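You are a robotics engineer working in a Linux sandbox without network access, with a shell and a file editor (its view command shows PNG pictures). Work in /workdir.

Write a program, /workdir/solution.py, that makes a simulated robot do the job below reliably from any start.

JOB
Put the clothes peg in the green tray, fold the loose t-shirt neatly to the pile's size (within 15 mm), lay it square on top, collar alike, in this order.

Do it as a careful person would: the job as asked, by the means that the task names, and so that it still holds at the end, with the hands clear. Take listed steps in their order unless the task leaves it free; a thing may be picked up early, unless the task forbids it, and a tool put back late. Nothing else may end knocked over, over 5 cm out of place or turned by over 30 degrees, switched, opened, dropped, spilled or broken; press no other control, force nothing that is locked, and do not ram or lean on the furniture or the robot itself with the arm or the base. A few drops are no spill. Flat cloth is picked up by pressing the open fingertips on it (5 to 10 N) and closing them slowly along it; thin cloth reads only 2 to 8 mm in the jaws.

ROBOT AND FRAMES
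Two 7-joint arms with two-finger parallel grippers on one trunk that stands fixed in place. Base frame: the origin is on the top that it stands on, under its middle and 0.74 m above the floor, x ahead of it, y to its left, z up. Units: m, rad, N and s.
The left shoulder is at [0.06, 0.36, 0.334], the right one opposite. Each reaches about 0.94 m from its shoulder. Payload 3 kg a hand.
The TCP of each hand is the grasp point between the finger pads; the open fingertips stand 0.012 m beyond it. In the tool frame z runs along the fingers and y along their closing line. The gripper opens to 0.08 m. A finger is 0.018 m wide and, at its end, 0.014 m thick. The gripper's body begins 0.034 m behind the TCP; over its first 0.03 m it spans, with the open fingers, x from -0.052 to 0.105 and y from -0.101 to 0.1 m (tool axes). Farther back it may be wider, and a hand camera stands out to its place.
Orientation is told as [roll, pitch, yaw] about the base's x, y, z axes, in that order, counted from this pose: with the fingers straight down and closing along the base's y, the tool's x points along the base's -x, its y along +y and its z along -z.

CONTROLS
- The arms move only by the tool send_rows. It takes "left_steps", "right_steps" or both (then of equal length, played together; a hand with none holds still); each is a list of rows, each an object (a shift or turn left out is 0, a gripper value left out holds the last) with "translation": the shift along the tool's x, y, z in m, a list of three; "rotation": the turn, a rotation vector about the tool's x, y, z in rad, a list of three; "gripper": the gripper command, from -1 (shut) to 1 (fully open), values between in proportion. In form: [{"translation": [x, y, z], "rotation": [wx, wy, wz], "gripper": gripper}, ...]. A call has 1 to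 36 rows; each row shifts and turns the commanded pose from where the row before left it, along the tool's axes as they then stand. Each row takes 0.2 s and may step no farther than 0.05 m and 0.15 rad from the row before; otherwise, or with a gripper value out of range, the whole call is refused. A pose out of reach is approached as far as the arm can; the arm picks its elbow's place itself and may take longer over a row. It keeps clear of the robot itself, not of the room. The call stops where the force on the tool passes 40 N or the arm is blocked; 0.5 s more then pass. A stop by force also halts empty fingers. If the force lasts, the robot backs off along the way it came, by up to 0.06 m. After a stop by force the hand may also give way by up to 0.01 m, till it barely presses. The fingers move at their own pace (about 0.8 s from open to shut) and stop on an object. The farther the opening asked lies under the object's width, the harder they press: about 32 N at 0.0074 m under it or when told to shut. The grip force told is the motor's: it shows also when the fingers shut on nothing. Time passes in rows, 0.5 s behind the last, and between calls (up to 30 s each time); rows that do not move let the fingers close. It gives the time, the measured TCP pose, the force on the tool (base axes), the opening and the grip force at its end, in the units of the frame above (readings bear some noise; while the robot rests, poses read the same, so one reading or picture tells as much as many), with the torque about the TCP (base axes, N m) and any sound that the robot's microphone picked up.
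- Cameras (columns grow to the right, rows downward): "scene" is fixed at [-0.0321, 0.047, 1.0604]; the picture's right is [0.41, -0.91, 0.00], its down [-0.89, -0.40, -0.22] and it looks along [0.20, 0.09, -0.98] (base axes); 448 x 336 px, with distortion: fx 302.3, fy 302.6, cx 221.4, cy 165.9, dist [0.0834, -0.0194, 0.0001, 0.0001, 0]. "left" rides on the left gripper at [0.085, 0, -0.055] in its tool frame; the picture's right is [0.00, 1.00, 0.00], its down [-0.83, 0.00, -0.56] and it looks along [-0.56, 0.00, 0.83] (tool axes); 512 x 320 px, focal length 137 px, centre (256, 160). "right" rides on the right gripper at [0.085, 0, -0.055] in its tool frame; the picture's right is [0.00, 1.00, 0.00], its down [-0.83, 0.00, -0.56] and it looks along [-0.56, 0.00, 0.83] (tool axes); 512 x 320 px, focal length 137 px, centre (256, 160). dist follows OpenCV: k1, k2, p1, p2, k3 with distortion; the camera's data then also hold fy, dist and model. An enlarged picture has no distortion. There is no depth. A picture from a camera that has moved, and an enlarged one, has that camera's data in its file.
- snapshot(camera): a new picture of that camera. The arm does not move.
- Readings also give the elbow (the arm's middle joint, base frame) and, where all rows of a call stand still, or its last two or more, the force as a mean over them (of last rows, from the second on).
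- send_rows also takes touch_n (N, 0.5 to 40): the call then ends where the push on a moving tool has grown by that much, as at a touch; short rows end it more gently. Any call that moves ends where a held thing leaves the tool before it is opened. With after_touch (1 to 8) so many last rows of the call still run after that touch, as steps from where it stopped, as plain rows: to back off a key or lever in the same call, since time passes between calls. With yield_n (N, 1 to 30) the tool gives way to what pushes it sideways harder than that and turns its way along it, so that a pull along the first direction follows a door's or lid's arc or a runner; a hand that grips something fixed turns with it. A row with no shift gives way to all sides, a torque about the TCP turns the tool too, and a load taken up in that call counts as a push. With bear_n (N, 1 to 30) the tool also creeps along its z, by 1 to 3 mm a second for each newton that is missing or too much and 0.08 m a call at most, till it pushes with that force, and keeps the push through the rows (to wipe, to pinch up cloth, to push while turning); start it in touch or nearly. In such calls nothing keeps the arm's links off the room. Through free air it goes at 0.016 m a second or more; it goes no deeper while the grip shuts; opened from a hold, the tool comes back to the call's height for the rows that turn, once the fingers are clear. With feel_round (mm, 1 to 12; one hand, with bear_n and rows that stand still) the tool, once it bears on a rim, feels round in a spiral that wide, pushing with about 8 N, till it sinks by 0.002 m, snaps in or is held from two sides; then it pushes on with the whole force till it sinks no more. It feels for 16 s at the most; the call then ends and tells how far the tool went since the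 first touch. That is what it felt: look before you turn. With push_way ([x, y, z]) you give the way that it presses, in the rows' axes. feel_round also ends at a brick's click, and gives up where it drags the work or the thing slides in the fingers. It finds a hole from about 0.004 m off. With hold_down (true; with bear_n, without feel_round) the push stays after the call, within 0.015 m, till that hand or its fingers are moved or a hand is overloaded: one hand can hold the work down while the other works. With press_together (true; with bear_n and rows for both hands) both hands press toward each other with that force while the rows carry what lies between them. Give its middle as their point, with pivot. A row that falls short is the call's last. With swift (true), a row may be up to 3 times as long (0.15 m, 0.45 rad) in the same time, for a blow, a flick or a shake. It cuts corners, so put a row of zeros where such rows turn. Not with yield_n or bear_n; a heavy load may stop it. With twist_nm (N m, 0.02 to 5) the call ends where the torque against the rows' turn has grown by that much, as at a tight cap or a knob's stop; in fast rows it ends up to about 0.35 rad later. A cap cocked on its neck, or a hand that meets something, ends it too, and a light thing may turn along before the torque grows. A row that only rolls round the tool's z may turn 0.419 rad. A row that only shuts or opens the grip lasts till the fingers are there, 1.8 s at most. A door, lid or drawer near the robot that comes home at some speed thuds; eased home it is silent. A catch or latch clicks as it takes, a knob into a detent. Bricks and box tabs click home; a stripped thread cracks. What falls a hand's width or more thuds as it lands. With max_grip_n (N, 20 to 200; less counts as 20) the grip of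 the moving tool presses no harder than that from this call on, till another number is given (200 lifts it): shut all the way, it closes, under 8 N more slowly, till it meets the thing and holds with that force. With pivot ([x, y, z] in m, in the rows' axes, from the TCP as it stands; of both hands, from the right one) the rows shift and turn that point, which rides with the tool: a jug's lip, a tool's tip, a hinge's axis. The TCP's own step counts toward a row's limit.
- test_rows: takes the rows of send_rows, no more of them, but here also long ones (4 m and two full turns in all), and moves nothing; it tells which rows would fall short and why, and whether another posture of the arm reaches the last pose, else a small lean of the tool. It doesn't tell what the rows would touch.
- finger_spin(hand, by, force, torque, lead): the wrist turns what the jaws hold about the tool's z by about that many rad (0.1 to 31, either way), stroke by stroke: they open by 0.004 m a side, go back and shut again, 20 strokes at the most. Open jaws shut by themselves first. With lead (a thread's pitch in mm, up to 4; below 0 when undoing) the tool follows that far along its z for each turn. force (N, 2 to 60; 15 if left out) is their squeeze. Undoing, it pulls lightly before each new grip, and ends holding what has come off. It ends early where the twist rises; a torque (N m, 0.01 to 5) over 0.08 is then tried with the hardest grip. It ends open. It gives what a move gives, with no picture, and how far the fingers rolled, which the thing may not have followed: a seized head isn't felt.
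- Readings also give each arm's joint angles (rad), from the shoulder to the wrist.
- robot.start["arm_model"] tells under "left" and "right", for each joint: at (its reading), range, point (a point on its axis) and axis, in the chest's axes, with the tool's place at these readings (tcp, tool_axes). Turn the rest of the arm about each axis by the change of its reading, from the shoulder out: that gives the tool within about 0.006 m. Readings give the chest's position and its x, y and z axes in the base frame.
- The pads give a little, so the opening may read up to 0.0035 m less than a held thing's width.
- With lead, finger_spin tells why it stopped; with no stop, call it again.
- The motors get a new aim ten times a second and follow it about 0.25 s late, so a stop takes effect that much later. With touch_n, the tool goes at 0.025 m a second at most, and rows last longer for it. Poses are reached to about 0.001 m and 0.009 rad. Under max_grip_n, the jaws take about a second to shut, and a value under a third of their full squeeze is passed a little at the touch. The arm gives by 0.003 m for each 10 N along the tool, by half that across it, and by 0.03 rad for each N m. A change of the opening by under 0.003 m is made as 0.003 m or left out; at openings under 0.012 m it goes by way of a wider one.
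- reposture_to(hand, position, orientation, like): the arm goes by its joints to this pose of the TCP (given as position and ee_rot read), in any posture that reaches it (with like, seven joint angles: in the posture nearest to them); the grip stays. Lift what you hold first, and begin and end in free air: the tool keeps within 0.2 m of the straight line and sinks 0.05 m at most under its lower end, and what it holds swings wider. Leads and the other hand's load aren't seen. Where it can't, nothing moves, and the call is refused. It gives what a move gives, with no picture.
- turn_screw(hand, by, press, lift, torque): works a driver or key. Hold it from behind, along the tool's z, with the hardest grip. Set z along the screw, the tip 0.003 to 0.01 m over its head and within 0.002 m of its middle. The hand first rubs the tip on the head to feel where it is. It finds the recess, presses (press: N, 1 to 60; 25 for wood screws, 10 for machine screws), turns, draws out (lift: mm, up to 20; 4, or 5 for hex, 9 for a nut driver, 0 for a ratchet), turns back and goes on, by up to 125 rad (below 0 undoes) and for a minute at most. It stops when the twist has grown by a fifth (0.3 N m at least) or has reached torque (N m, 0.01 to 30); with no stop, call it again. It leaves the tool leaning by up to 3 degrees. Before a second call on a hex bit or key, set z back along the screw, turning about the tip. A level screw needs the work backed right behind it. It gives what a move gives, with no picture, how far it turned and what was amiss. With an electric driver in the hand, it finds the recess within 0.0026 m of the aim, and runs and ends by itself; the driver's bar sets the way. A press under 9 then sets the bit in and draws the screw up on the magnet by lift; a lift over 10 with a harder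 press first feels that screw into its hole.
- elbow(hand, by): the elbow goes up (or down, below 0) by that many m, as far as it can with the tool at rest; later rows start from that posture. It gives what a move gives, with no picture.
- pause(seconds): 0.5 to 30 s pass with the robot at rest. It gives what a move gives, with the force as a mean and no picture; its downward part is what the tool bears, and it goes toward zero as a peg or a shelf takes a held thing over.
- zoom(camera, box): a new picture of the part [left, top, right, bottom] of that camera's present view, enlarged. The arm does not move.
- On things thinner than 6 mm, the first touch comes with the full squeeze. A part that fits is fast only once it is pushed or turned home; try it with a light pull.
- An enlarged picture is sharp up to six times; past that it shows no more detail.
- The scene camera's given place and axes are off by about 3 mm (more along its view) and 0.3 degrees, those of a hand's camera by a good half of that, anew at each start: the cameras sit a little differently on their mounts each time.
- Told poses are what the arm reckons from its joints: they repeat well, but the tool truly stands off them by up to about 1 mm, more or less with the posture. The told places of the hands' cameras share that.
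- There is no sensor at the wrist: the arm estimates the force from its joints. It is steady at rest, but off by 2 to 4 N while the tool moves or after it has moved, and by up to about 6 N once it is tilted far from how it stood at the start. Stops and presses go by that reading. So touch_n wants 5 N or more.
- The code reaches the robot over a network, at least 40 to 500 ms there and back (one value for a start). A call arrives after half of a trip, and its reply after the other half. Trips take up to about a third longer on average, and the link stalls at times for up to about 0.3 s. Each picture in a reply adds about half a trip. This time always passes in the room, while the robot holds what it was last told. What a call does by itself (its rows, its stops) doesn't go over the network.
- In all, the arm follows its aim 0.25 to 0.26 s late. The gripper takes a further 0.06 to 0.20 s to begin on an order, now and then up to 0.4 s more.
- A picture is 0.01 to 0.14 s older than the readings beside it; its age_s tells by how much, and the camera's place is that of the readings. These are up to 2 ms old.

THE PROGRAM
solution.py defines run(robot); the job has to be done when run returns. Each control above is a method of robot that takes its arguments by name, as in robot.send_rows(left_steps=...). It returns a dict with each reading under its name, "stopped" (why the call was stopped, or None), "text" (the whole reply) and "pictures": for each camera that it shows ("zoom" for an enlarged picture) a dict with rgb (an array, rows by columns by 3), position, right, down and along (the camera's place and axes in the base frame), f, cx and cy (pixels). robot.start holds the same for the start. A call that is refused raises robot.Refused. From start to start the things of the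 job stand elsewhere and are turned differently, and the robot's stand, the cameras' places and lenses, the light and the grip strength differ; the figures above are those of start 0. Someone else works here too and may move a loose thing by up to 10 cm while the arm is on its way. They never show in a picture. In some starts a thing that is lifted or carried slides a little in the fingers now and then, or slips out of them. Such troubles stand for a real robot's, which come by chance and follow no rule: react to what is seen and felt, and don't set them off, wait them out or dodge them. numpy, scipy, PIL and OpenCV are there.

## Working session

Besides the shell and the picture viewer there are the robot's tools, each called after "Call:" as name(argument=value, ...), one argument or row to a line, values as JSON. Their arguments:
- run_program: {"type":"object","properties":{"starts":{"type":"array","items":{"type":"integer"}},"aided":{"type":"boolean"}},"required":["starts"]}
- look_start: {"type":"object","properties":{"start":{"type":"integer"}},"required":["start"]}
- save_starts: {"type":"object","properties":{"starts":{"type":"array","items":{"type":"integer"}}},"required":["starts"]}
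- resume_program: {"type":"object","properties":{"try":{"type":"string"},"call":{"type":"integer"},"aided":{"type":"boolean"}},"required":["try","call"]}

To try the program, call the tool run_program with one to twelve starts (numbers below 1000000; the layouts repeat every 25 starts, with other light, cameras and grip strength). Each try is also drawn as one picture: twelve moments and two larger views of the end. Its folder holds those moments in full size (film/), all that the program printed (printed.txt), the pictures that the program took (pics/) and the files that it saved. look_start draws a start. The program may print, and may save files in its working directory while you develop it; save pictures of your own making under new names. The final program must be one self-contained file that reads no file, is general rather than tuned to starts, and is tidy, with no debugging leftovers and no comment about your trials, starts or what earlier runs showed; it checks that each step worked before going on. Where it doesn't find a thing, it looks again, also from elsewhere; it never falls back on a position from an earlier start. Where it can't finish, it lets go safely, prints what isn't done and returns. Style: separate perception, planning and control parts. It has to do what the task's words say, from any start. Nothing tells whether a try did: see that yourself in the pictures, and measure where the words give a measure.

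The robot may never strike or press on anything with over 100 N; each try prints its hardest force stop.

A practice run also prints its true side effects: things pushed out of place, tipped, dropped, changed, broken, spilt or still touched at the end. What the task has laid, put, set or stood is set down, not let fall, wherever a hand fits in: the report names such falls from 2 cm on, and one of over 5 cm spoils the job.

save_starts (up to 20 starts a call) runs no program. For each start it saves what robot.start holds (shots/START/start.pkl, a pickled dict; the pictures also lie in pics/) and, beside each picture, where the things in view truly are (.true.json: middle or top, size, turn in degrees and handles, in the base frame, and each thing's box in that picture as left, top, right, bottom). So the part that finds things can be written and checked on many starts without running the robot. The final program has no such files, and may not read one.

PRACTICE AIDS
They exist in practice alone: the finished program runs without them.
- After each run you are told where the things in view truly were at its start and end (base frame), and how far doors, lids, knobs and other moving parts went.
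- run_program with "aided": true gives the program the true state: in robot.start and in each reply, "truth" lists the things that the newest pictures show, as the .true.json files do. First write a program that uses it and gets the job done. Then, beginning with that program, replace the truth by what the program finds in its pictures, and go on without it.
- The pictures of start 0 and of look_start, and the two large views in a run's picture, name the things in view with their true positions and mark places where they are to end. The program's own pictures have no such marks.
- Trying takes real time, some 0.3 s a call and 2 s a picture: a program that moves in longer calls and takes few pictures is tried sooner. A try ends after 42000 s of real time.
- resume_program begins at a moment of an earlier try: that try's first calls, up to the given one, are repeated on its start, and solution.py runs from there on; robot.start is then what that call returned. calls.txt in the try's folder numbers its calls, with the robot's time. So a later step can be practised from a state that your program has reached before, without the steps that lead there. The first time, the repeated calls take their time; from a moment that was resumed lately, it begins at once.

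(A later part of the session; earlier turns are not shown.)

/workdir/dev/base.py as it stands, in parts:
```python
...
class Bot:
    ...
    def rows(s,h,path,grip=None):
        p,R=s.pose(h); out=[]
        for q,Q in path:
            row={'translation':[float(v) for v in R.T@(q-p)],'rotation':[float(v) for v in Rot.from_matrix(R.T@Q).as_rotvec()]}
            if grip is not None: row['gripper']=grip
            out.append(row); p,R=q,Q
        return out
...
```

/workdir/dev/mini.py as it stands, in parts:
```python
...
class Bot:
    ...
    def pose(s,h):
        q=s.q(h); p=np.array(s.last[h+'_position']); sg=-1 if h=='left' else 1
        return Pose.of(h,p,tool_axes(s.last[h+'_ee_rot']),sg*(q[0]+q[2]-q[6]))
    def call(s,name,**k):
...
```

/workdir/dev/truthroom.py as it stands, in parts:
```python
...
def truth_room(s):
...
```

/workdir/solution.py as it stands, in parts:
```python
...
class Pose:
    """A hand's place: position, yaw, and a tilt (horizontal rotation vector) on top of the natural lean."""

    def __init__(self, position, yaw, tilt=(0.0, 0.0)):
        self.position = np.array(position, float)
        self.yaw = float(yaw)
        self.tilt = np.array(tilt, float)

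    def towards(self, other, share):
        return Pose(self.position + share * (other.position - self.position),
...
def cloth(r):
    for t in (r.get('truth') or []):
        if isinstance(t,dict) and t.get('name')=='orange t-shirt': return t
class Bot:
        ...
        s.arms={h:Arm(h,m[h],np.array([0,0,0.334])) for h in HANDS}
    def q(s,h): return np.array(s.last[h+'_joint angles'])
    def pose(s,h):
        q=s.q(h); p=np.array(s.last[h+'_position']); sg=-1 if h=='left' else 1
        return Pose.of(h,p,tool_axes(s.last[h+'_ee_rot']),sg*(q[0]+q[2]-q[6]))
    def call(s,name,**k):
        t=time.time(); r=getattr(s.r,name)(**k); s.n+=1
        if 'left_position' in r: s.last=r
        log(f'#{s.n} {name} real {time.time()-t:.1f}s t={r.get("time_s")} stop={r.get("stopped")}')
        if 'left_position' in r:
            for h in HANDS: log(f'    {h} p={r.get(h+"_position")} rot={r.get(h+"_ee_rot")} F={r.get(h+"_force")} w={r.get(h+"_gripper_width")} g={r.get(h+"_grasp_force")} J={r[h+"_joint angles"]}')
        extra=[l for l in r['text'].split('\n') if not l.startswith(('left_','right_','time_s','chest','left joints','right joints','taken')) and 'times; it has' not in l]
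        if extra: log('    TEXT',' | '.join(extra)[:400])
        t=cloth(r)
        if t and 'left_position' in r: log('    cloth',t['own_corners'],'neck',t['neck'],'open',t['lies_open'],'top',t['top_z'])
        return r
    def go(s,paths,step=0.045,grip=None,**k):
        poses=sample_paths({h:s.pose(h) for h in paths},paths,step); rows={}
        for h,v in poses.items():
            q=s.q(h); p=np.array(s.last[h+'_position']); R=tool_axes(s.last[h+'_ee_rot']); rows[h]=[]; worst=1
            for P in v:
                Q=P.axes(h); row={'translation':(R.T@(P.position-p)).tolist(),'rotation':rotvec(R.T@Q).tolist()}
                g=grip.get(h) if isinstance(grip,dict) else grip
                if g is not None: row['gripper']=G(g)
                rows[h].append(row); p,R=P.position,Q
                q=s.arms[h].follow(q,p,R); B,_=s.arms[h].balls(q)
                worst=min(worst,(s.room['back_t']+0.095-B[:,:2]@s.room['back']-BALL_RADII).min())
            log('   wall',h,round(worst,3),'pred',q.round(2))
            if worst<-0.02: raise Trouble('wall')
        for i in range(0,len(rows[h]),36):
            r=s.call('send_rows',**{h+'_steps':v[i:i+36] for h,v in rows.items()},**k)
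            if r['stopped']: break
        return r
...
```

```bash
cd /workdir; mkdir -p old; cp src/* old/; cp dev/mini.py old/mini.py
cat > src/10_geom.py <<'E'
import itertools
import math

import cv2
import numpy as np
from scipy import ndimage, optimize
from scipy.spatial.transform import Rotation

cv2.setNumThreads(1)

HANDS = ("left", "right")
OTHER = {"left": "right", "right": "left"}
SHOULDER = {"left": np.array([0.06, 0.36]), "right": np.array([0.06, -0.36])}
FINGERS_DOWN = np.diag([-1.0, 1.0, -1.0])
FULL_OPENING = 0.08


class Trouble(Exception):
    """A step did not work out; the message says which."""


# ================================================================ geometry

def unit(v):
    v = np.asarray(v, float)
    return v / np.maximum(np.linalg.norm(v, axis=-1, keepdims=True), 1e-9)


def heading(v):
    v = np.asarray(v)
    return np.arctan2(v[..., 1], v[..., 0])


def direction(angle):
    return np.stack([np.cos(angle), np.sin(angle)], -1)


def left_of(v):
    return np.asarray(v)[..., ::-1] * [-1, 1]


def wrap(angle, period=2 * math.pi):
    return (angle + period / 2) % period - period / 2


def dist(a, b):
    return np.linalg.norm(np.asarray(a, float) - b, axis=-1)


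def turn_2d(angle):
    c, s = math.cos(angle), math.sin(angle)
    return np.array([[c, -s], [s, c]])


def pose(xy, z, yaw, pitch=0.0, roll=0.0):
    """A hand's pose: x, y, z, roll, pitch, yaw."""
    return np.array([xy[0], xy[1], z, roll, pitch, yaw], float)


def raised(hand_pose, z):
    return np.r_[hand_pose[:2], z, hand_pose[3:]]


def tool_axes(angles):
    angles = np.asarray(angles, float)
    turns = Rotation.from_euler("xyz", angles.reshape(-1, 3)).as_matrix()
    return turns.reshape(angles.shape + (3,)) @ FINGERS_DOWN


class Box:
    """A rectangle on the table: centre, heading of its first axis, size along both axes, height."""

    def __init__(self, centre, angle, size, height=0.0):
        self.centre, self.angle = np.array(centre, float), float(angle)
        self.size, self.height = np.array(size, float), height

    def local(self, points):
        return (np.asarray(points) - self.centre) @ turn_2d(self.angle)

    def world(self, points):
        return np.asarray(points) @ turn_2d(self.angle).T + self.centre

    def corners(self):
        return self.world(np.array([[1, 1], [-1, 1], [-1, -1], [1, -1]]) * self.size / 2)

    def gap(self, points):
        """Distance from the outline, below 0 inside."""
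        over = np.abs(self.local(points)) - self.size / 2
        return np.linalg.norm(np.maximum(over, 0), axis=-1) + np.minimum(over.max(-1), 0)
E
cat > src/40_arm.py <<'E'


# ================================================================ planning: arms

HAND_BALLS = np.array([(0.0, 0.0, -0.075, 0.055), (0.0, 0.065, -0.07, 0.042), (0.0, -0.065, -0.07, 0.042),
                       (0.08, 0.0, -0.065, 0.032), (0.0, 0.0, -0.14, 0.055), (0.0, 0.0, -0.22, 0.06)])
BALL_RADII = np.r_[0.07, 0.06, 0.075, 0.065, 0.065, 0.065, 0.07, HAND_BALLS[:, 3]]
HAND_UNDERSIDE = np.array([(0.02, 0.1, -0.036), (-0.02, 0.1, -0.036), (0.02, -0.1, -0.036), (-0.02, -0.1, -0.036),
                           (-0.052, 0.0, -0.036), (0.105, 0.02, -0.038), (0.105, -0.02, -0.038)])
POST_FOOT, POST_POLE, POST_RADIUS, BASE_RADIUS = np.array([0.0, 0.0]), np.array([-0.05, 0.0]), 0.045, 0.085
COMFORT = 0.03

PINCHING = (0.0, 0.45, 0.25)
SETTING_DOWN = (0.2, 0.45, 0.35)
LOW = (0.35, 0.6, 0.5)
ALOFT = (0.8, 0.9, 0.7)
RIGID = (0.0, 0.0, 0.0)


class Arm:
    """Kinematics of one arm, for many postures at once, and the least-motion rule by which it follows rows."""

    def __init__(self, hand, model, chest):
        self.sense = -1 if hand == "left" else 1
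        self.shoulder = SHOULDER[hand]
        self.zero = np.array(model["at"])
        self.limits = np.array(model["range"])
        self.points = np.array(model["point"]) + chest
        self.axes = unit(model["axis"])
        self.skew = np.cross(np.eye(3), self.axes[:, None])
        self.tcp = np.array(model["tcp"]) + chest
        self.tool = np.array(model["tool_axes"]).T

    def forward(self, joints):
        """Points on the joints' axes, these axes, the TCP and the tool's axes."""
        change = (joints - self.zero)[..., None, None]
        steps = np.eye(3) + np.sin(change) * self.skew + (1 - np.cos(change)) * (self.skew @ self.skew)
        turn, shift, points, axes = np.eye(3), np.zeros(joints.shape[:-1] + (3,)), [], []
        for i in range(7):
            points.append(turn @ self.points[i] + shift)
            turn = turn @ steps[..., i, :, :]
            axes.append(turn @ self.axes[i])
            shift = points[i] - turn @ self.points[i]
        return np.stack(points, -2), np.stack(axes, -2), turn @ self.tcp + shift, turn @ self.tool

    def follow(self, joints, position, goal_axes, rounds=2):
        for _ in range(rounds):
            points, axes, tcp, tool = self.forward(joints)
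            jacobian = np.concatenate([np.cross(axes, tcp[..., None, :] - points), axes], -1)
            error = np.concatenate([position - tcp, np.cross(tool, goal_axes, axis=-2).sum(-1) / 2], -1)
            step = np.linalg.solve(jacobian.swapaxes(-1, -2) @ jacobian + 1e-4 * np.eye(6), error[..., None])
            step = (jacobian @ step)[..., 0]
            joints = joints + step / np.maximum(np.abs(step).max(-1, keepdims=True) / 0.4, 1)
        return joints

    def posture(self, poses):
        """Joint angles for these poses with the elbow up."""
        bearing = heading(poses[..., :2] - self.shoulder)
        joints = np.zeros(poses.shape[:-1] + (7,)) + [0, 0, 0, 2.1, 0, 1.04, 0]
        joints[..., 0], joints[..., 6] = self.sense * bearing, self.sense * (bearing - poses[..., 5])
        return self.follow(joints, poses[..., :3], tool_axes(poses[..., 3:]), rounds=7)

    def yaw_of(self, joints, yaw):
        """The yaw counted through as the wrist's joints have turned."""
        rough = self.sense * (joints[0] + joints[2] - joints[6] - joints[4] * math.cos(joints[5]))
        return rough + wrap(yaw - rough)

    def shape(self, joints):
        """Centres of the balls that stand in for links and hand, points under the hand's body, and the TCP."""
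        p, _, tcp, tool = self.forward(joints)
        upper, elbow, wrist = p[..., 2, :], p[..., 3, :], p[..., 4, :]
        links = [0.4 * p[..., 1, :] + 0.6 * upper, upper] + [elbow + s * (wrist - elbow) for s in np.linspace(0, 1, 5)]
        on_tool = lambda local: tcp[..., None, :] + local @ tool.swapaxes(-1, -2)
        return np.concatenate([np.stack(links, -2), on_tool(HAND_BALLS[:, :3])], -2), on_tool(HAND_UNDERSIDE), tcp


def cut(waypoints, counts):
    """Divides each leg of waypoints (..., n, 6) into that many equal steps; the first waypoint stays."""
    at = np.r_[0, np.concatenate([i + np.arange(1, n + 1) / n for i, n in enumerate(counts)] or [[]])]
    weights = np.maximum(1 - np.abs(at[:, None] - np.arange(waypoints.shape[-2])), 0)
    return weights @ waypoints


def steps_needed(paths, step, turn):
    legs = np.abs(np.diff(np.stack(list(paths)), axis=1))
    need = np.maximum(np.linalg.norm(legs[..., :3], axis=-1) / step, np.linalg.norm(legs[..., 3:], axis=-1) / turn)
    return np.maximum(np.ceil(need.max(0) - 0.01), 1).astype(int)


class ArmPlanner:
    """Chooses how the hands lean and turn along given paths so that the arms stay clear of everything."""

    def __init__(self, arms, room):
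        self.arms, self.room = arms, room
        self.random = np.random.default_rng(0)

    def room_spare(self, hand, joints, balls, underside):
        """Room to spare (m) between one arm and the things around it, one figure per kind of thing."""
        limits, flat, z = self.arms[hand].limits, balls[..., :2], balls[..., 2]
        column = lambda centre, top: np.hypot(dist(flat, centre), np.maximum(z - top, 0)) - BALL_RADII
        spare = [self.room.wall_gap(flat) - BALL_RADII - 0.02,
                 column(POST_FOOT, 0.1) - POST_RADIUS + 0.005,
                 column(POST_POLE, 2.0) - POST_RADIUS,
                 column(SHOULDER[OTHER[hand]], 0.38) - BASE_RADIUS - 0.02,
                 column(SHOULDER[hand], 0.34)[..., 6:] - BASE_RADIUS,
                 z[..., :7] - BALL_RADII[:7] - 0.05,
                 2 * (underside[..., 2] - 0.018),
                 0.2 * (np.minimum(joints - limits[:, 0], limits[:, 1] - joints) - 0.04)]
        for thing in self.room.things():
            spare.append(np.maximum(thing.gap(underside[..., :2]) - 0.02, 4 * (underside[..., 2] - thing.height - 0.004)))
            if thing.height > 0.08:
                spare.append(np.hypot(np.maximum(thing.gap(flat), 0), np.maximum(z - thing.height, 0)) - BALL_RADII - 0.02)
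        return np.stack([s.min(-1) for s in spare], -1)

    def spare(self, joints, goals=None):
        """Room to spare for postures of both arms; a TCP short of its goal counts as lack of room."""
        balls, parts = {}, []
        for hand in joints:
            balls[hand], underside, tcp = self.arms[hand].shape(joints[hand])
            if goals is None or hand in goals:
                parts.append(self.room_spare(hand, joints[hand], balls[hand], underside))
            if goals and hand in goals:
                parts.append(2 * COMFORT - 15 * dist(tcp, goals[hand])[..., None])
        if len(balls) == 2:
            a, b = balls.values()
            squares = (a * a).sum(-1)[..., None] + (b * b).sum(-1)[..., None, :] - 2 * a @ b.swapaxes(-1, -2)
            gaps = np.sqrt(np.maximum(squares, 0)) - BALL_RADII[:, None] - BALL_RADII
            parts.append(gaps.min((-1, -2))[..., None] - 0.03)
        shape = np.broadcast_shapes(*[p.shape[:-1] for p in parts])
        return np.concatenate([np.broadcast_to(p, shape + p.shape[-1:]) for p in parts], -1)

    def rehearse(self, joints, tracks):
        """Room to spare along tracks (tries, steps, 6). An arm without joints starts with its elbow up."""
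        trails = {hand: q for hand, q in joints.items() if hand not in tracks}
        for hand, track in tracks.items():
            arm, axes, trail = self.arms[hand], tool_axes(track[..., 3:]), []
            q = np.tile(joints[hand], (len(track), 1)) if hand in joints else arm.posture(track[:, 0])
            for i in range(track.shape[1]):
                q = arm.follow(q, track[:, i, :3], axes[:, i])
                trail.append(q)
            trails[hand] = np.stack(trail, 1)
        return self.spare(trails, {hand: track[..., :3] for hand, track in tracks.items()})

    def route(self, joints, paths, slack, generations=10):
        """Bends the waypoints' angles within slack. A hand without joints may also take hold half a turn round.

        Returns the waypoints and the least room to spare along them."""
        paths = {hand: np.array(path, float) for hand, path in paths.items()}
        slack, counts = np.array(slack, float), steps_needed(paths.values(), 0.07, 0.35)
        options = []
        for hand, path in paths.items():
            turned = path[:, 5] - heading(path[:, :2] - SHOULDER[hand])
            middle = round((-0.78 * (1 if hand == "left" else -1) - turned.mean()) / math.pi - 0.5)
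            options.append([0] if hand in joints else [middle, middle + 1])
        turns = np.array(list(itertools.product(*options)))
        bends = np.zeros(turns.shape + slack.shape)
        for generation in range(generations):
            tries = {hand: np.tile(path, (len(turns), 1, 1)) for hand, path in paths.items()}
            for i, hand in enumerate(paths):
                tries[hand][..., 3:] += bends[:, i] * slack
                tries[hand][..., 5] += math.pi * turns[:, i, None]
            spare = self.rehearse(joints, {hand: cut(t, counts) for hand, t in tries.items()})
            lack = np.maximum(1 - spare / COMFORT, 0) ** 2
            cost = lack.max(1).sum(-1) + lack.mean(1).sum(-1) + 0.6 * (bends ** 2).sum((1, 3)).mean(-1)
            order = np.argsort(cost)[:12]
            if cost[order[0]] < 0.15 or not slack.any() or generation == generations - 1:
                return {hand: t[order[0]] for hand, t in tries.items()}, float(spare[order[0]].min())
            parents = order[(self.random.random((84, len(paths))) ** 2 * len(order)).astype(int)]
            columns = np.arange(len(paths))
            noise = self.random.normal(size=(84, len(paths)) + slack.shape)
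            noise = ndimage.gaussian_filter1d(noise, 0.8, axis=2) + 0.5 * self.random.normal(size=noise[:, :, :1].shape)
            spread = 0.7 * 0.78 ** generation * self.random.random((84, len(paths), 1, 3))
            turns = np.concatenate([turns[order], turns[parents, columns]])
            bends = np.concatenate([bends[order], np.clip(0.95 * bends[parents, columns] + spread * noise, -1, 1)])

    def swing_spare(self, joints, hand, goal):
        """Least room to spare while one arm goes to a posture by its joints, leaving out a tight start."""
        trail = joints[hand] + np.linspace(0, 1, 21)[:, None] * (goal - joints[hand])
        tcp = self.arms[hand].forward(trail)[2]
        spare = self.spare({**joints, hand: trail}, {hand: tcp})
        sag = tcp[:, 2].min() - min(tcp[0, 2], tcp[-1, 2], 0.13) + 0.03
        return min(float((spare - np.minimum(spare[0] - 0.004, 0)).min()), sag)
E
cat > dev/room_truth.py <<'E'


import os, sys, time, pickle
sys.path.insert(0,'/workdir/dev')
from truthroom import truth_room
def startno(): return int(os.getcwd().split('start')[-1].split('_')[0])
def runno(): return int(os.getcwd().split('/')[-1].split('_')[0])
class TrueRoom:
    def __init__(s,n):
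        r=truth_room(n); s.r=r; a=heading(r['along'])
        s.table=Box(r['along']*(r['s0']+r['s1'])/2+r['back']*(r['front_t']+r['back_t'])/2,a,(r['s1']-r['s0'],r['back_t']-r['front_t']))
        s.pile=Box(r['pile']['centre'][:2],math.radians(r['pile']['yaw']+90),(0.229,0.189),0.042)
        s.tray=Box(r['tray']['centre'][:2],math.radians(r['tray']['yaw']),(0.13,0.10),0.028)
        s.sign=Box(r['sign'],a,(0.21,0.117),0.134)
    def wall_gap(s,p): return s.r['back_t']+0.095-p@s.r['back']
    def things(s): return [s.pile,s.tray,s.sign]
def load_arms(n):
    m=pickle.load(open(f'/workdir/shots/{n%25}/start.pkl','rb'))['arm_model']
    return {h:Arm(h,m[h],np.array([0,0,0.334])) for h in HANDS}
E
cat > /tmp/c.py <<'E'
for f in ('src/10_geom.py','src/40_arm.py','dev/room_truth.py'): exec(open(f).read())
np.set_printoptions(precision=3,suppress=True,linewidth=160)
A=load_arms(5); P=ArmPlanner(A,TrueRoom(5))
q=np.array([0.611, -0.565, 0.211, 2.218, 0.045, 2.04, -0.808]); print(A['left'].forward(q)[2], A['left'].yaw_of(q,-1.658))
ps=np.array([pose((0.4992,0.1461),0.0152,-1.674),pose((0.3,0.3),0.015,-2,0.3),pose((0.75,0.1),0.015,0),pose((0.3,0.1),0.5,0)]); Q=A['left'].posture(ps); print(Q, A['left'].forward(Q)[2])
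pts=[(0.5,0.015),(0.42,0.25),(0.30,0.47),(0.17,0.47),(0.17,0.41),(0.54,0.06),(0.59,0.025)]
t=time.time()
w,s=P.route({},{'left':[pose((x,0.16),z,1.57) for x,z in pts],'right':[pose((x,-0.12),z,1.57) for x,z in pts]},[PINCHING,ALOFT,ALOFT,ALOFT,ALOFT,LOW,SETTING_DOWN])
print(time.time()-t,s); print(w['left']); print(w['right'])
E
python /tmp/c.py
```

```text
[0.224 0.159 0.469] -1.6580000000000001
[[ 0.453  0.496  0.     2.388 -0.     0.257 -1.221]
 [-0.277  0.255  0.397  2.894 -1.782  0.393 -0.12 ]
 [ 0.36   1.031 -0.     1.296 -0.     0.815  0.36 ]
 [ 0.825 -0.634  0.     2.238 -0.     1.537  0.825]] [[0.499 0.146 0.015]
 [0.298 0.301 0.016]
 [0.75  0.1   0.015]
 [0.3   0.1   0.5  ]]
0.4026317596435547 0.029558277778599082
[[ 0.5    0.16   0.015  0.     0.064 -1.552]
 [ 0.42   0.16   0.25   0.114  0.287 -1.662]
 [ 0.3    0.16   0.47   0.135  0.175 -1.374]
 [ 0.17   0.16   0.47   0.101  0.159 -1.482]
 [ 0.17   0.16   0.41   0.057  0.101 -1.717]
 [ 0.54   0.16   0.06   0.016 -0.084 -1.615]
 [ 0.59   0.16   0.025 -0.004 -0.046 -1.544]]
[[ 0.5   -0.12   0.015  0.     0.051  1.587]
 [ 0.42  -0.12   0.25  -0.188  0.174  1.722]
 [ 0.3   -0.12   0.47  -0.141  0.282  1.734]
 [ 0.17  -0.12   0.47   0.083  0.128  1.83 ]
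 [ 0.17  -0.12   0.41   0.199 -0.     1.729]
 [ 0.54  -0.12   0.06   0.065  0.056  1.579]
 [ 0.59  -0.12   0.025  0.004  0.14   1.554]]
```

```bash
cd /workdir; cat > src/60_control.py <<'E'


# ================================================================ control

HOVER = 0.11
PINCH_HEIGHT = 0.015
PINCH_OPENING = 0.035
CAMERA_IN_TOOL = np.array([0.085, 0.0, -0.055])


class Hands:
    """Moves the two arms; every move is rehearsed first and checked afterwards."""

    def __init__(self, robot, planner):
        self.robot, self.planner, self.reading = robot, planner, robot.start

    def call(self, control, **arguments):
        reply = getattr(self.robot, control)(**arguments)
        if "left_position" in reply:
            self.reading = reply
        return reply

    def joints(self, hands=HANDS):
        return {hand: np.array(self.reading[hand + "_joint angles"]) for hand in hands}

    def pose(self, hand):
        now = np.r_[self.reading[hand + "_position"], self.reading[hand + "_ee_rot"]]
        now[5] = self.planner.arms[hand].yaw_of(self.joints()[hand], now[5])
        return now

    def opening(self, hand):
        return self.reading[hand + "_gripper_width"]

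    def force(self, hand):
        return np.array(self.reading[hand + "_force"])

    def holds(self, hand):
        return self.reading[hand + "_grasp_force"] > 4 and self.opening(hand) > 0.0007

    def play(self, paths, step=0.045, opening=None, **options):
        """Sends rows through the waypoints. Returns whether the hands got to the last one."""
        paths = {hand: np.vstack([self.pose(hand), path]) for hand, path in paths.items()}
        counts, rows = steps_needed(paths.values(), step, 0.105), {}
        grip = {} if opening is None else {"gripper": 2 * opening / FULL_OPENING - 1}
        tracks = {hand: cut(path, counts) for hand, path in paths.items()}
        for hand, track in tracks.items():
            axes = tool_axes(track[:, 3:])
            shifts = np.einsum("nji,nj->ni", axes[:-1], np.diff(track[:, :3], axis=0))
            turns = Rotation.from_matrix(axes[:-1].swapaxes(1, 2) @ axes[1:]).as_rotvec()
            rows[hand] = [{"translation": s.tolist(), "rotation": t.tolist(), **grip} for s, t in zip(shifts, turns)]
        for first in range(0, counts.sum(), 36):
            last = min(first + 36, counts.sum())
            reply = self.call("send_rows", **{hand + "_steps": r[first:last] for hand, r in rows.items()}, **options)
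            if reply["stopped"] or any(dist(self.pose(hand)[:3], tracks[hand][last, :3]) > 0.012 for hand in rows):
                return False
        return True

    def move(self, paths, slack, **options):
        """Like play, after bending the hands' angles so that the arms stay clear."""
        paths = {hand: [self.pose(hand), *path] for hand, path in paths.items()}
        route, spare = self.planner.route(self.joints(), paths, [RIGID, *slack])
        if spare < -0.02:
            raise Trouble("there is no room for the arms to make a move")
        return self.play({hand: path[1:] for hand, path in route.items()}, **options)

    def set_opening(self, hands, *openings):
        rows = [{"gripper": 2 * opening / FULL_OPENING - 1} for opening in openings]
        self.call("send_rows", **{hand + "_steps": rows for hand in hands})

    def swing(self, hand, goal):
        posture = self.planner.arms[hand].posture(goal)
        if np.abs(posture - self.joints()[hand]).max() < 0.03:
            return True
        if self.planner.swing_spare(self.joints(), hand, posture) < 0:
            return False
        angles = wrap(goal[3:]).tolist()
        try:
            self.call("reposture_to", hand=hand, position=goal[:3].tolist(), orientation=angles, like=posture.tolist())
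        except self.robot.Refused:
            return False
        return dist(self.pose(hand)[:3], goal[:3]) < 0.02

    def go_to(self, goals):
        pending = dict(goals)
        for _ in range(2):
            pending = {hand: goal for hand, goal in pending.items() if not self.swing(hand, goal)}
        if pending:
            raise Trouble("an arm found no free way")

    def pinch(self, hands):
        self.set_opening(hands, *np.linspace(self.opening(hands[0]), 0, 5)[1:], 0)
        return [hand for hand in hands if self.holds(hand)]
E
cat > dev/logbot.py <<'E'


LOG=open('log.txt','w')
def log(*a): print(*a,file=LOG,flush=True)
def cloth(r):
    for t in (r.get('truth') or []):
        if isinstance(t,dict) and t.get('name')=='orange t-shirt': return t
class LogRobot:
    def __init__(s,r): s.r=r; s.start=r.start; s.Refused=r.Refused; s.n=0; s.t=time.time(); s.truth=r.start
    def __getattr__(s,name):
        def call(**k):
            t=time.time(); cpu=t-s.t; s.n+=1
            try: r=getattr(s.r,name)(**k)
            except s.r.Refused as e:
                log(f'#{s.n} {name} REFUSED {str(e)[:300]}'); s.t=time.time(); raise
            s.t=time.time(); n=len(k.get('left_steps') or k.get('right_steps') or [])
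            if r.get('truth'): s.truth=r
            log(f'#{s.n} {name} {k.get("hand") or k.get("camera") or n} cpu {cpu:.1f} real {s.t-t:.1f}s t={r.get("time_s")} stop={r.get("stopped")}')
            if 'left_position' in r:
                for h in HANDS:
                    if h==k.get('hand') or h+'_steps' in k or name=='pause': log(f'    {h} p={r.get(h+"_position")} rot={r.get(h+"_ee_rot")} F={r.get(h+"_force")} w={r.get(h+"_gripper_width")} g={r.get(h+"_grasp_force")} J={r[h+"_joint angles"]}')
            extra=[l for l in r['text'].split('\n') if not l.startswith(('left_','right_','time_s','chest','left joints','right joints','taken','stops so far')) and 'times; it has' not in l]
            if extra: log('    TEXT',' | '.join(extra)[:400])
            c=cloth(r)
            if c and name=='send_rows': log('    cloth',c['own_corners'],'neck',c['neck'],'open',c['lies_open'],'top',c['top_z'])
            return r
        return call
E
cat > dev/explib.py <<'E'


def setup(robot):
    robot=LogRobot(robot); n=startno()
    return robot,Hands(robot,ArmPlanner(load_arms(n),TrueRoom(n)))
def rise(H,hs=HANDS,z=0.14,**k):
    hs=[h for h in hs if H.pose(h)[2]<z-0.01]
    if hs: H.play({h:[raised(H.pose(h),z)] for h in hs},**k)
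def look(H,c,park=None):
    rise(H)
    H.go_to({'left':park if park is not None else pose((0.45,0.62),0.3,0.5),'right':pose(np.array(c)+0.03*direction(0.6),0.46,0.6,pitch=0.25)})
    if H.opening('right')<0.07: H.set_opening(['right'],0.08)
    H.call('zoom',camera='right',box=[112,10,400,190])
    return cloth(H.call('snapshot',camera='right'))
def op(H,paths,slack,step=0.035,opening=PINCH_OPENING,release=0.035,hold=False,cuts=()):
    route,spare=H.planner.route(H.joints([h for h in HANDS if h not in paths]),paths,slack); log('route spare',round(spare,3))
    hs=list(paths); rise(H)
    hov={h:raised(route[h][0],0.14) for h in hs}
    try: H.go_to(hov)
    except Trouble:
        H.go_to({'left':pose((0.45,0.62),0.3,0.5),'right':pose((0.45,-0.5),0.3,0.)}); H.go_to(hov)
    for h in hs: route[h][:,5]+=2*math.pi*round((H.pose(h)[5]-route[h][0,5])/2/math.pi)
    H.play({h:[raised(route[h][0],0.05)] for h in hs},opening=opening); H.play({h:[route[h][0]] for h in hs},step=0.015)
    log('held',H.pinch(hs))
    b=[1,*cuts,len(slack)]
    for i,j in zip(b,b[1:]):
        ok=H.move({h:route[h][i:j] for h in hs},slack[i:j],step=step); log('ok',ok)
        if not ok: raise Trouble('short')
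        if j<len(slack): H.call('snapshot',camera='scene'); H.call('snapshot',camera=hs[0])
    if not hold: H.set_opening(hs,release); rise(H)
E
cat > dev/exp.py <<'E'
def run(robot):
    robot,H=setup(robot)
    t=cloth(H.call('snapshot',camera='scene')); oc=np.array(t['own_corners'])[:,:2]
    hl,hr=(oc[0],oc[1]) if oc[0,1]>oc[1,1] else (oc[1],oc[0])
    u=unit(hl-hr); n=left_of(u)
    gl,gr=hl-0.017*u+0.015*n,hr+0.017*u+0.015*n
    y=heading(u); h=dist(gl,gr)/2-0.003
    pts=[(0.42,0.25),(0.30,0.47),(0.14,0.47),(0.14,0.44),(0.50,0.10),(0.59,0.025)]
    op(H,{'left':[pose(gl,0.015,y)]+[pose((x,h+0.02),z,1.57) for x,z in pts],'right':[pose(gr,0.015,y)]+[pose((x,-h+0.02),z,1.57) for x,z in pts]},[PINCHING,ALOFT,ALOFT,ALOFT,ALOFT,LOW,SETTING_DOWN],cuts=[4])
    look(H,(0.38,0.02))
E
cat > dev/fake.py <<'E'
import os,sys,pickle
def fake_run(start,truth,state=None):
    os.makedirs(f'/tmp/999_start{start}',exist_ok=True); os.chdir(f'/tmp/999_start{start}')
    g={}; exec(open('/workdir/solution.py').read(),g); np=g['np']
    S=pickle.load(open(f'/workdir/shots/{start%25}/start.pkl','rb'))
    arms={h:g['Arm'](h,S['arm_model'][h],np.array([0,0,0.334])) for h in g['HANDS']}
    class R:
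        class Refused(Exception): pass
        def __init__(s):
            s.q={h:np.array(state[h] if state else S[h+'_joint angles']) for h in arms}; s.start=s.rep()
        def rep(s):
            r=dict(text='',stopped=None,truth=[dict(name='orange t-shirt',lies_open=0,top_z=0,**truth)])
            for h in arms:
                _,_,p,A=arms[h].forward(s.q[h]); r[h+'_position']=p.round(4); r[h+'_ee_rot']=g['Rotation'].from_matrix(A@g['FINGERS_DOWN']).as_euler('xyz').round(3); r[h+'_joint angles']=s.q[h].round(3); r[h+'_force']=[0,0,0]; r[h+'_gripper_width']=0.003; r[h+'_grasp_force']=30
            return r
        def send_rows(s,**k):
            for h in arms:
                _,_,p,A=arms[h].forward(s.q[h])
                for row in k.get(h+'_steps',[]):
                    assert np.linalg.norm(row.get('rotation',[0]))<=0.15 and np.linalg.norm(row.get('translation',[0]))<=0.05
                    p=p+A@np.array(row.get('translation',[0,0,0])); A=A@g['Rotation'].from_rotvec(row.get('rotation',[0,0,0])).as_matrix(); s.q[h]=arms[h].follow(s.q[h],p,A)
            return s.rep()
        def reposture_to(s,hand,position,orientation,like): s.q[hand]=np.array(like); return s.rep()
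        def snapshot(s,**k): return s.rep()
        zoom=pause=snapshot
    import traceback
    try: g['run'](R())
    except Exception as e: traceback.print_exc()
    print(''.join(l for l in open('log.txt') if not l.startswith(' ')))
E
cat > dev/mk.sh <<'E'
cd /workdir; cat src/10_geom.py src/40_arm.py src/60_control.py dev/room_truth.py dev/logbot.py dev/explib.py dev/exp.py > solution.py
E
sh dev/mk.sh
python -c "
import sys; sys.path.insert(0,'dev')
from fake import *
fake_run(55,dict(own_corners=[[0.516, 0.162, 0.002], [0.483, -0.154, 0.004], [0.192, -0.18, 0.009], [0.209, 0.262, 0.004]],neck=[0,0,0]),dict(left=[-0.986, -0.354, 0.513, 2.485, 0.202, 0.976, -0.614],right=[-0.574, -0.642, 1.155, 2.016, 0.579, 1.456, -0.086]))"
```

```text
#1 snapshot scene cpu 0.0 real 0.0s t=None stop=None
route spare 0.028
#2 reposture_to left cpu 0.3 real 0.0s t=None stop=None
#3 reposture_to right cpu 0.0 real 0.0s t=None stop=None
#4 send_rows 2 cpu 0.0 real 0.0s t=None stop=None
#5 send_rows 3 cpu 0.0 real 0.0s t=None stop=None
#6 send_rows 5 cpu 0.0 real 0.0s t=None stop=None
held ['left', 'right']
#7 send_rows 21 cpu 0.0 real 0.0s t=None stop=None
ok True
#8 snapshot scene cpu 0.0 real 0.0s t=None stop=None
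#9 snapshot left cpu 0.0 real 0.0s t=None stop=None
#10 send_rows 22 cpu 0.0 real 0.0s t=None stop=None
ok True
#11 send_rows 1 cpu 0.0 real 0.0s t=None stop=None
#12 send_rows 3 cpu 0.0 real 0.0s t=None stop=None
#13 reposture_to left cpu 0.0 real 0.0s t=None stop=None
#14 reposture_to right cpu 0.0 real 0.0s t=None stop=None
#15 send_rows 1 cpu 0.0 real 0.0s t=None stop=None
#16 zoom right cpu 0.0 real 0.0s t=None stop=None
#17 snapshot right cpu 0.0 real 0.0s t=None stop=None
```

Call:
resume_program(
  try="008_start55",
  call=17,
  aided=true,
)

```text
start 55: the program crashed; ended at 69 s after 8 calls; force stops 0; side effects: stall tee is still touched; picture: runs/012_start55/film.png
truly, at the start (base frame, m): clothes peg middle [0.226, -0.018, 0.007], turned -17.0 degrees; green tray top [0.161, 0.589, 0.004], turned -179.0 degrees; orange t-shirt middle [0.403, 0.226, 0.022], its own corners (two of the hem, then the upper outer ends) [[0.438, 0.27, 0.003], [0.402, 0.219, 0.002], [0.346, 0.267, 0.001], [0.494, 0.143, 0.002]], the middle of its top edge [0.378, 0.174, 0.002], 22% lying open; folded orange t-shirt middle [0.473, 0.506, 0.031], turned 91.0 degrees; folded orange t-shirt middle [0.462, 0.514, 0.01], turned 88.0 degrees; green tray middle [0.161, 0.589, 0.014], turned 91.0 degrees
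truly, at the end (base frame, m): clothes peg middle [0.202, 0.008, 0.007], turned -8.0 degrees; green tray top [0.161, 0.589, 0.004], turned -179.0 degrees; orange t-shirt middle [0.176, 0.02, 0.253], its own corners (two of the hem, then the upper outer ends) [[0.19, 0.184, 0.459], [0.192, -0.137, 0.458], [0.193, -0.182, 0.133], [0.195, 0.182, 0.142]], the middle of its top edge [0.155, 0.024, 0.057], 17% lying open
Traceback (most recent call last):
  File "solution.py", line 448, in run
    op(H,{'left':[pose(gl,0.015,y)]+[pose((x,h+0.02),z,1.57) for x,z in pts],'right':[pose(gr,0.015,y)]+[pose((x,-h+0.02),z,1.57) for x,z in pts]},[PINCHING,ALOFT,ALOFT,ALOFT,ALOFT,LOW,SETTING_DOWN],cuts=[4])
    ~~^^^^^^^^^^^^^^^^^^^^^^^^^^^^^^^^^^^^^^^^^^^^^^^^^^^^^^^^^^^^^^^^^^^^^^^^^^^^^^^^^^^^^^^^^^^^^^^^^^^^^^^^^^^^^^^^^^^^^^^^^^^^^^^^^^^^^^^^^^^^^^^^^^^^^^^^^^^^^^^^^^^^^^^^^^^^^^^^^^^^^^^^^^^^^^^^^^^^^^^^^^
  File "solution.py", line 437, in op
    if not ok: raise Trouble('short')
               ^^^^^^^^^^^^^^^^^^^^^^
<run_path>.Trouble: short
```

```bash
cd /workdir; cut -c1-250 runs/012_start55/log.txt; ls runs/012_start55/pics/*.png
```

```text
#1 snapshot scene cpu 0.0 real 0.6s t=None stop=None
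route spare 0.028
#2 reposture_to REFUSED it found no way there; nothing moved
#3 reposture_to right cpu 0.0 real 1.8s t=54.6 stop=None
    right p=[0.4699, -0.1356, 0.1401] rot=[0.002, -0.089, 1.443] F=[0.1, 0.9, 2.6] w=0.0796 g=0.1 J=[0.466, 0.099, 0.03, 2.543, 0.162, 0.452, -1.093]
#4 reposture_to left cpu 0.0 real 2.2s t=57.8 stop=None
    left p=[0.4992, 0.1464, 0.14] rot=[-0.004, 0.082, -1.658] F=[-0.4, 0.6, -0.3] w=0.0398 g=0.0 J=[0.44, 0.169, 0.026, 2.414, -0.143, 0.597, -1.073]
#5 send_rows 2 cpu 0.0 real 1.2s t=59.4 stop=None
    left p=[0.4993, 0.1466, 0.05] rot=[0.005, 0.082, -1.655] F=[1.1, 1.9, -2.7] w=0.0347 g=0.0 J=[0.452, 0.401, -0.002, 2.395, -0.213, 0.38, -1.005]
    right p=[0.4698, -0.1361, 0.0502] rot=[-0.002, -0.086, 1.443] F=[-0.8, -1.5, 0.5] w=0.0355 g=0.0 J=[0.445, 0.358, 0.063, 2.513, 0.206, 0.223, -1.14]
    cloth [[0.516, 0.162, 0.002], [0.483, -0.154, 0.004], [0.192, -0.18, 0.009], [0.209, 0.262, 0.004]] neck [0.267, 0.035, 0.015] open 0.75 top 0.036
#6 send_rows 3 cpu 0.0 real 3.2s t=60.7 stop=None
    left p=[0.4996, 0.1474, 0.0154] rot=[0.005, 0.082, -1.655] F=[-1.2, 0.5, 0.2] w=0.0347 g=0.0 J=[0.461, 0.497, -0.016, 2.367, -0.234, 0.311, -0.984]
    right p=[0.4701, -0.1349, 0.0155] rot=[-0.002, -0.086, 1.443] F=[-1.1, -0.2, 2.7] w=0.0355 g=0.1 J=[0.429, 0.468, 0.082, 2.48, 0.211, 0.148, -1.148]
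    cloth [[0.514, 0.166, 0.001], [0.483, -0.154, 0.003], [0.192, -0.18, 0.009], [0.209, 0.262, 0.004]] neck [0.267, 0.035, 0.015] open 0.75 top 0.036
#7 send_rows 5 cpu 0.0 real 13.8s t=63.3 stop=None
    left p=[0.4991, 0.1473, 0.0152] rot=[0.002, 0.082, -1.653] F=[-1.3, 0.4, 1.2] w=0.0036 g=27.1 J=[0.456, 0.497, -0.012, 2.367, -0.23, 0.312, -0.988]
    right p=[0.47, -0.1345, 0.0152] rot=[0.003, -0.089, 1.447] F=[-0.9, 0.1, 3.5] w=0.0038 g=41.2 J=[0.414, 0.469, 0.094, 2.477, 0.213, 0.152, -1.159]
    cloth [[0.504, 0.169, 0.001], [0.47, -0.151, 0.004], [0.195, -0.185, 0.009], [0.221, 0.267, 0.004]] neck [0.277, 0.034, 0.017] open 0.73 top 0.034
held ['left', 'right']
#8 send_rows 21 cpu 0.0 real 35.4s t=69.2 stop=stopped in row 21 (right hand): the arm was blocked (upper arm on something outside); the commanded pose is now the measured one
    left p=[0.1889, 0.159, 0.471] rot=[0.145, 0.202, -1.431] F=[-0.8, -0.4, -0.7] w=0.0036 g=26.7 J=[0.838, -0.948, 0.204, 2.466, -0.058, 1.724, -0.503]
    right p=[0.188, -0.1191, 0.4661] rot=[-0.075, 0.124, 1.641] F=[-1.3, 0.0, 1.1] w=0.0038 g=40.9 J=[0.946, -0.874, 0.148, 2.454, -0.019, 1.616, -0.607]
    TEXT the right upper arm leant on something, up to 83 N | hardest press of base, trunk or arm so far: 73 N | stopped in row 21 (right hand): the arm was blocked (upper arm on something outside); the commanded pose is now the measured one
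    cloth [[0.191, 0.184, 0.459], [0.192, -0.137, 0.458], [0.196, -0.181, 0.132], [0.186, 0.188, 0.141]] neck [0.153, 0.024, 0.057] open 0.17 top 0.469
ok False
runs/012_start55/pics/026_scene.png
```

View /workdir/runs/012_start55/film.png

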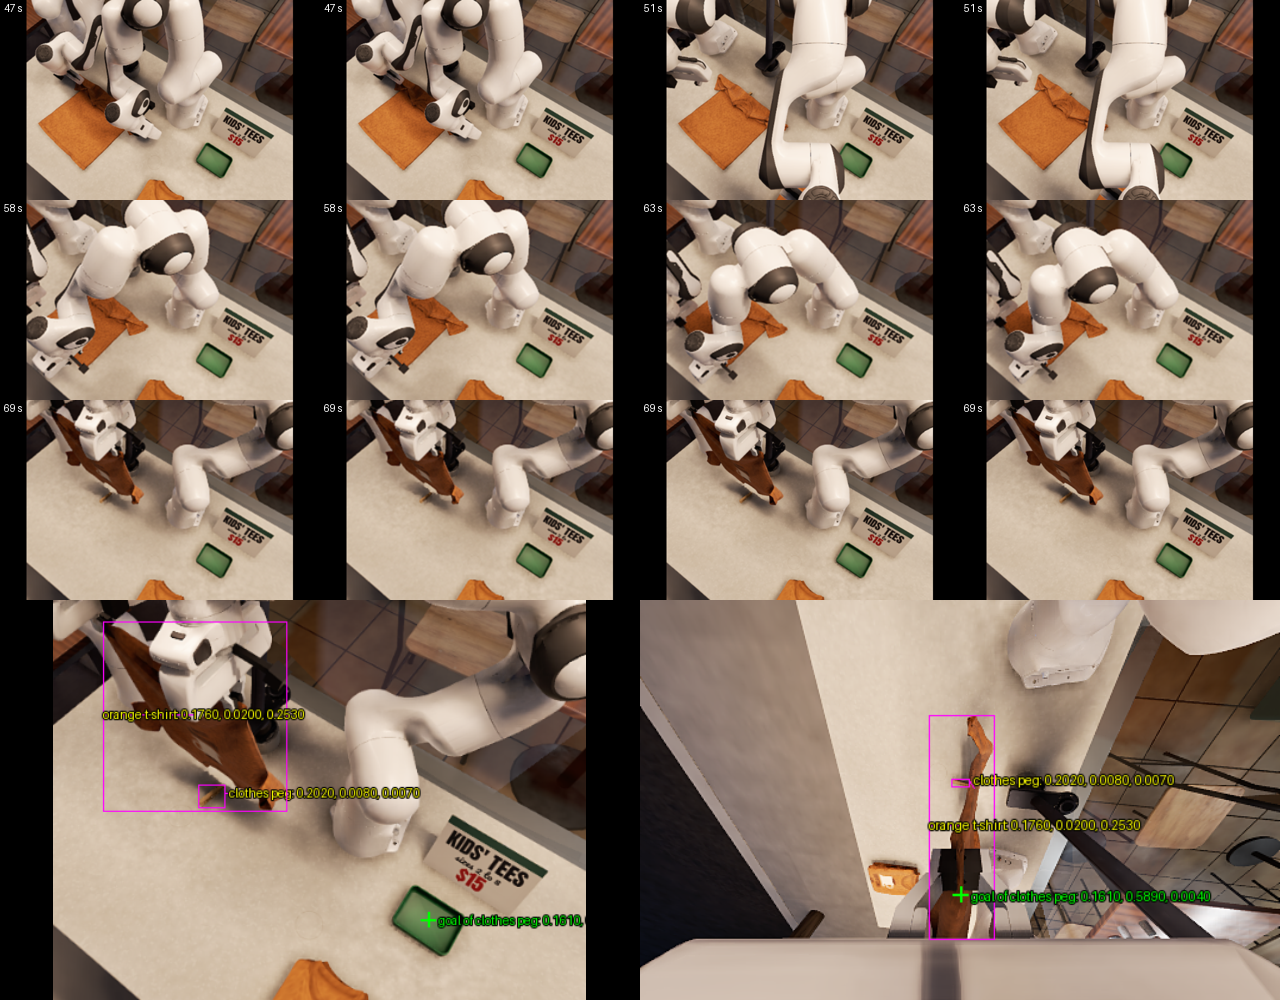

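```bash
cd /workdir; cp dev/exp.py dev/expB.py; cat > dev/exp.py <<'E'
def run(robot):
    robot,H=setup(robot); room=H.planner.room
    if startno()%25==5: pl,c=pose((0.45,0.62),0.3,0.5),(0.40,-0.1)
    elif startno()%25==1: pl,c=pose((0.45,0.1),0.3,-0.5),(0.45,-0.35)
    else: pl,c=pose((0.45,0.62),0.3,0.5),(0.35,-0.05)
    hand='right'
    if startno()%25==1: hand='left'; H.go_to({'right':pose((0.5,-0.55),0.3,0)}); c=(0.35,0.05)
    else: H.go_to({'left':pl})
    for y in (np.arange(-1.2,4.2,0.9) if hand=='right' else -np.arange(-1.2,4.2,0.9)):
        g=pose(c,0.45,y,pitch=-0.55)
        if H.swing(hand,g): H.call('snapshot',camera=hand)
        else: log('no',y)
E
sh dev/mk.sh
```

```text
(no output)
```

Call:
run_program(
  starts=[0,1,5],
)

```text
start 0: the program ran to its end; ended at 13 s after 11 calls; force stops 0; side effects: none; picture: runs/013_start0/film.png
truly, at the start (base frame, m): clothes peg middle [0.101, -0.012, 0.007], turned -30.0 degrees; green tray top [0.377, 0.42, 0.004], turned 111.0 degrees; orange t-shirt middle [0.269, 0.153, 0.022], its own corners (two of the hem, then the upper outer ends) [[0.32, 0.132, 0.003], [0.262, 0.152, 0.002], [0.292, 0.219, 0.001], [0.214, 0.043, 0.002]], the middle of its top edge [0.212, 0.163, 0.002], 22% lying open; folded orange t-shirt middle [0.539, 0.228, 0.031], turned 42.0 degrees; folded orange t-shirt middle [0.54, 0.243, 0.01], turned 39.0 degrees; green tray middle [0.377, 0.42, 0.014], turned 21.0 degrees; price sign middle [0.291, 0.657, 0.067], turned 45.0 degrees
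truly, at the end (base frame, m): clothes peg middle [0.101, -0.012, 0.007], turned -30.0 degrees; green tray top [0.377, 0.42, 0.004], turned 111.0 degrees; orange t-shirt middle [0.269, 0.153, 0.022], its own corners (two of the hem, then the upper outer ends) [[0.32, 0.132, 0.003], [0.262, 0.152, 0.002], [0.292, 0.219, 0.001], [0.214, 0.043, 0.002]], the middle of its top edge [0.212, 0.163, 0.002], 22% lying open; price sign middle [0.291, 0.657, 0.067], turned 45.0 degrees; green tray middle [0.377, 0.42, 0.014], turned 21.0 degrees

start 1: the program ran to its end; ended at 14 s after 11 calls; force stops 0; side effects: none; picture: runs/013_start1/film.png
truly, at the start (base frame, m): clothes peg middle [0.279, 0.037, 0.007], turned 170.0 degrees; green tray top [0.538, -0.342, 0.004], turned 49.0 degrees; orange t-shirt middle [0.323, -0.285, 0.022], its own corners (two of the hem, then the upper outer ends) [[0.347, -0.335, 0.003], [0.318, -0.281, 0.002], [0.385, -0.252, 0.001], [0.208, -0.329, 0.002]], the middle of its top edge [0.288, -0.239, 0.002], 22% lying open; folded orange t-shirt middle [0.447, -0.589, 0.031], turned -27.0 degrees; folded orange t-shirt middle [0.457, -0.58, 0.01], turned -30.0 degrees; green tray middle [0.538, -0.342, 0.014], turned -41.0 degrees; price sign middle [0.798, -0.291, 0.067], turned -45.0 degrees
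truly, at the end (base frame, m): clothes peg middle [0.279, 0.037, 0.007], turned 170.0 degrees; green tray top [0.538, -0.342, 0.004], turned 49.0 degrees; orange t-shirt middle [0.323, -0.285, 0.022], its own corners (two of the hem, then the upper outer ends) [[0.347, -0.335, 0.003], [0.318, -0.281, 0.002], [0.385, -0.252, 0.001], [0.208, -0.329, 0.002]], the middle of its top edge [0.288, -0.239, 0.002], 22% lying open; folded orange t-shirt middle [0.447, -0.589, 0.031], turned -27.0 degrees; folded orange t-shirt middle [0.457, -0.58, 0.01], turned -30.0 degrees; green tray middle [0.538, -0.342, 0.014], turned -41.0 degrees

start 5: the program ran to its end; ended at 15 s after 11 calls; force stops 0; side effects: none; picture: runs/013_start5/film.png
truly, at the start (base frame, m): clothes peg middle [0.226, -0.018, 0.007], turned -17.0 degrees; green tray top [0.161, 0.589, 0.004], turned -179.0 degrees; orange t-shirt middle [0.403, 0.226, 0.022], its own corners (two of the hem, then the upper outer ends) [[0.438, 0.27, 0.003], [0.402, 0.219, 0.002], [0.346, 0.267, 0.001], [0.494, 0.143, 0.002]], the middle of its top edge [0.378, 0.174, 0.002], 22% lying open; folded orange t-shirt middle [0.473, 0.506, 0.031], turned 91.0 degrees; folded orange t-shirt middle [0.462, 0.514, 0.01], turned 88.0 degrees; green tray middle [0.161, 0.589, 0.014], turned 91.0 degrees
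truly, at the end (base frame, m): clothes peg middle [0.226, -0.018, 0.007], turned -17.0 degrees; green tray top [0.161, 0.589, 0.004], turned -179.0 degrees; orange t-shirt middle [0.403, 0.226, 0.022], its own corners (two of the hem, then the upper outer ends) [[0.438, 0.27, 0.003], [0.402, 0.219, 0.002], [0.346, 0.267, 0.001], [0.494, 0.143, 0.002]], the middle of its top edge [0.378, 0.174, 0.002], 22% lying open; folded orange t-shirt middle [0.473, 0.506, 0.031], turned 91.0 degrees; folded orange t-shirt middle [0.462, 0.514, 0.01], turned 88.0 degrees; green tray middle [0.161, 0.589, 0.014], turned 91.0 degrees
```

```bash
cd /workdir; grep -v '^    [lr]' runs/013_start*/log.txt | cut -c1-150; ls runs/013_start*/pics/*.png
```

```text
runs/013_start0/log.txt:#1 reposture_to left cpu 0.0 real 1.0s t=1.7 stop=None
runs/013_start0/log.txt:no -1.2
runs/013_start0/log.txt:#2 reposture_to right cpu 0.0 real 1.2s t=4.0 stop=None
runs/013_start0/log.txt:#3 snapshot right cpu 0.0 real 0.4s t=None stop=None
runs/013_start0/log.txt:#4 reposture_to right cpu 0.0 real 1.3s t=6.4 stop=None
runs/013_start0/log.txt:#5 snapshot right cpu 0.0 real 0.6s t=None stop=None
runs/013_start0/log.txt:#6 reposture_to right cpu 0.0 real 1.3s t=9.0 stop=None
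runs/013_start0/log.txt:#7 snapshot right cpu 0.0 real 0.5s t=None stop=None
runs/013_start0/log.txt:#8 reposture_to right cpu 0.0 real 1.1s t=11.2 stop=None
runs/013_start0/log.txt:#9 snapshot right cpu 0.0 real 0.6s t=None stop=None
runs/013_start0/log.txt:#10 reposture_to right cpu 0.0 real 1.0s t=13.0 stop=None
runs/013_start0/log.txt:#11 snapshot right cpu 0.0 real 0.6s t=None stop=None
runs/013_start1/log.txt:#1 reposture_to right cpu 0.0 real 0.8s t=1.3 stop=None
runs/013_start1/log.txt:no 1.2
runs/013_start1/log.txt:#2 reposture_to left cpu 0.0 real 1.4s t=3.7 stop=None
runs/013_start1/log.txt:#3 snapshot left cpu 0.0 real 0.6s t=None stop=None
runs/013_start1/log.txt:#4 reposture_to left cpu 0.0 real 1.3s t=6.4 stop=None
runs/013_start1/log.txt:#5 snapshot left cpu 0.0 real 0.8s t=None stop=None
runs/013_start1/log.txt:#6 reposture_to left cpu 0.0 real 1.4s t=9.2 stop=None
runs/013_start1/log.txt:#7 snapshot left cpu 0.0 real 0.5s t=None stop=None
runs/013_start1/log.txt:#8 reposture_to left cpu 0.0 real 1.2s t=11.6 stop=None
runs/013_start1/log.txt:#9 snapshot left cpu 0.0 real 0.5s t=None stop=None
runs/013_start1/log.txt:#10 reposture_to left cpu 0.0 real 1.0s t=13.7 stop=None
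runs/013_start1/log.txt:#11 snapshot left cpu 0.0 real 0.5s t=None stop=None
runs/013_start5/log.txt:#1 reposture_to left cpu 0.0 real 1.3s t=2.3 stop=None
runs/013_start5/log.txt:no -1.2
runs/013_start5/log.txt:#2 reposture_to right cpu 0.0 real 1.5s t=4.9 stop=None
runs/013_start5/log.txt:#3 snapshot right cpu 0.0 real 0.6s t=None stop=None
runs/013_start5/log.txt:#4 reposture_to right cpu 0.0 real 1.4s t=7.6 stop=None
runs/013_start5/log.txt:#5 snapshot right cpu 0.0 real 0.6s t=None stop=None
runs/013_start5/log.txt:#6 reposture_to right cpu 0.0 real 1.4s t=10.4 stop=None
runs/013_start5/log.txt:#7 snapshot right cpu 0.0 real 0.7s t=None stop=None
runs/013_start5/log.txt:#8 reposture_to right cpu 0.0 real 1.2s t=12.7 stop=None
runs/013_start5/log.txt:#9 snapshot right cpu 0.0 real 0.6s t=None stop=None
runs/013_start5/log.txt:#10 reposture_to right cpu 0.0 real 1.0s t=14.8 stop=None
runs/013_start5/log.txt:#11 snapshot right cpu 0.0 real 0.6s t=None stop=None
runs/013_start0/pics/000_left.png
runs/013_start0/pics/000_right.png
runs/013_start0/pics/000_scene.png
runs/013_start0/pics/003_right.png
runs/013_start0/pics/006_right.png
runs/013_start0/pics/008_right.png
runs/013_start0/pics/010_right.png
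runs/013_start0/pics/013_right.png
runs/013_start1/pics/000_left.png
runs/013_start1/pics/000_right.png
runs/013_start1/pics/000_scene.png
runs/013_start1/pics/003_left.png
runs/013_start1/pics/006_left.png
runs/013_start1/pics/008_left.png
runs/013_start1/pics/011_left.png
runs/013_start1/pics/013_left.png
runs/013_start5/pics/000_left.png
runs/013_start5/pics/000_right.png
runs/013_start5/pics/000_scene.png
runs/013_start5/pics/003_right.png
runs/013_start5/pics/006_right.png
runs/013_start5/pics/009_right.png
runs/013_start5/pics/011_right.png
runs/013_start5/pics/013_right.png
```

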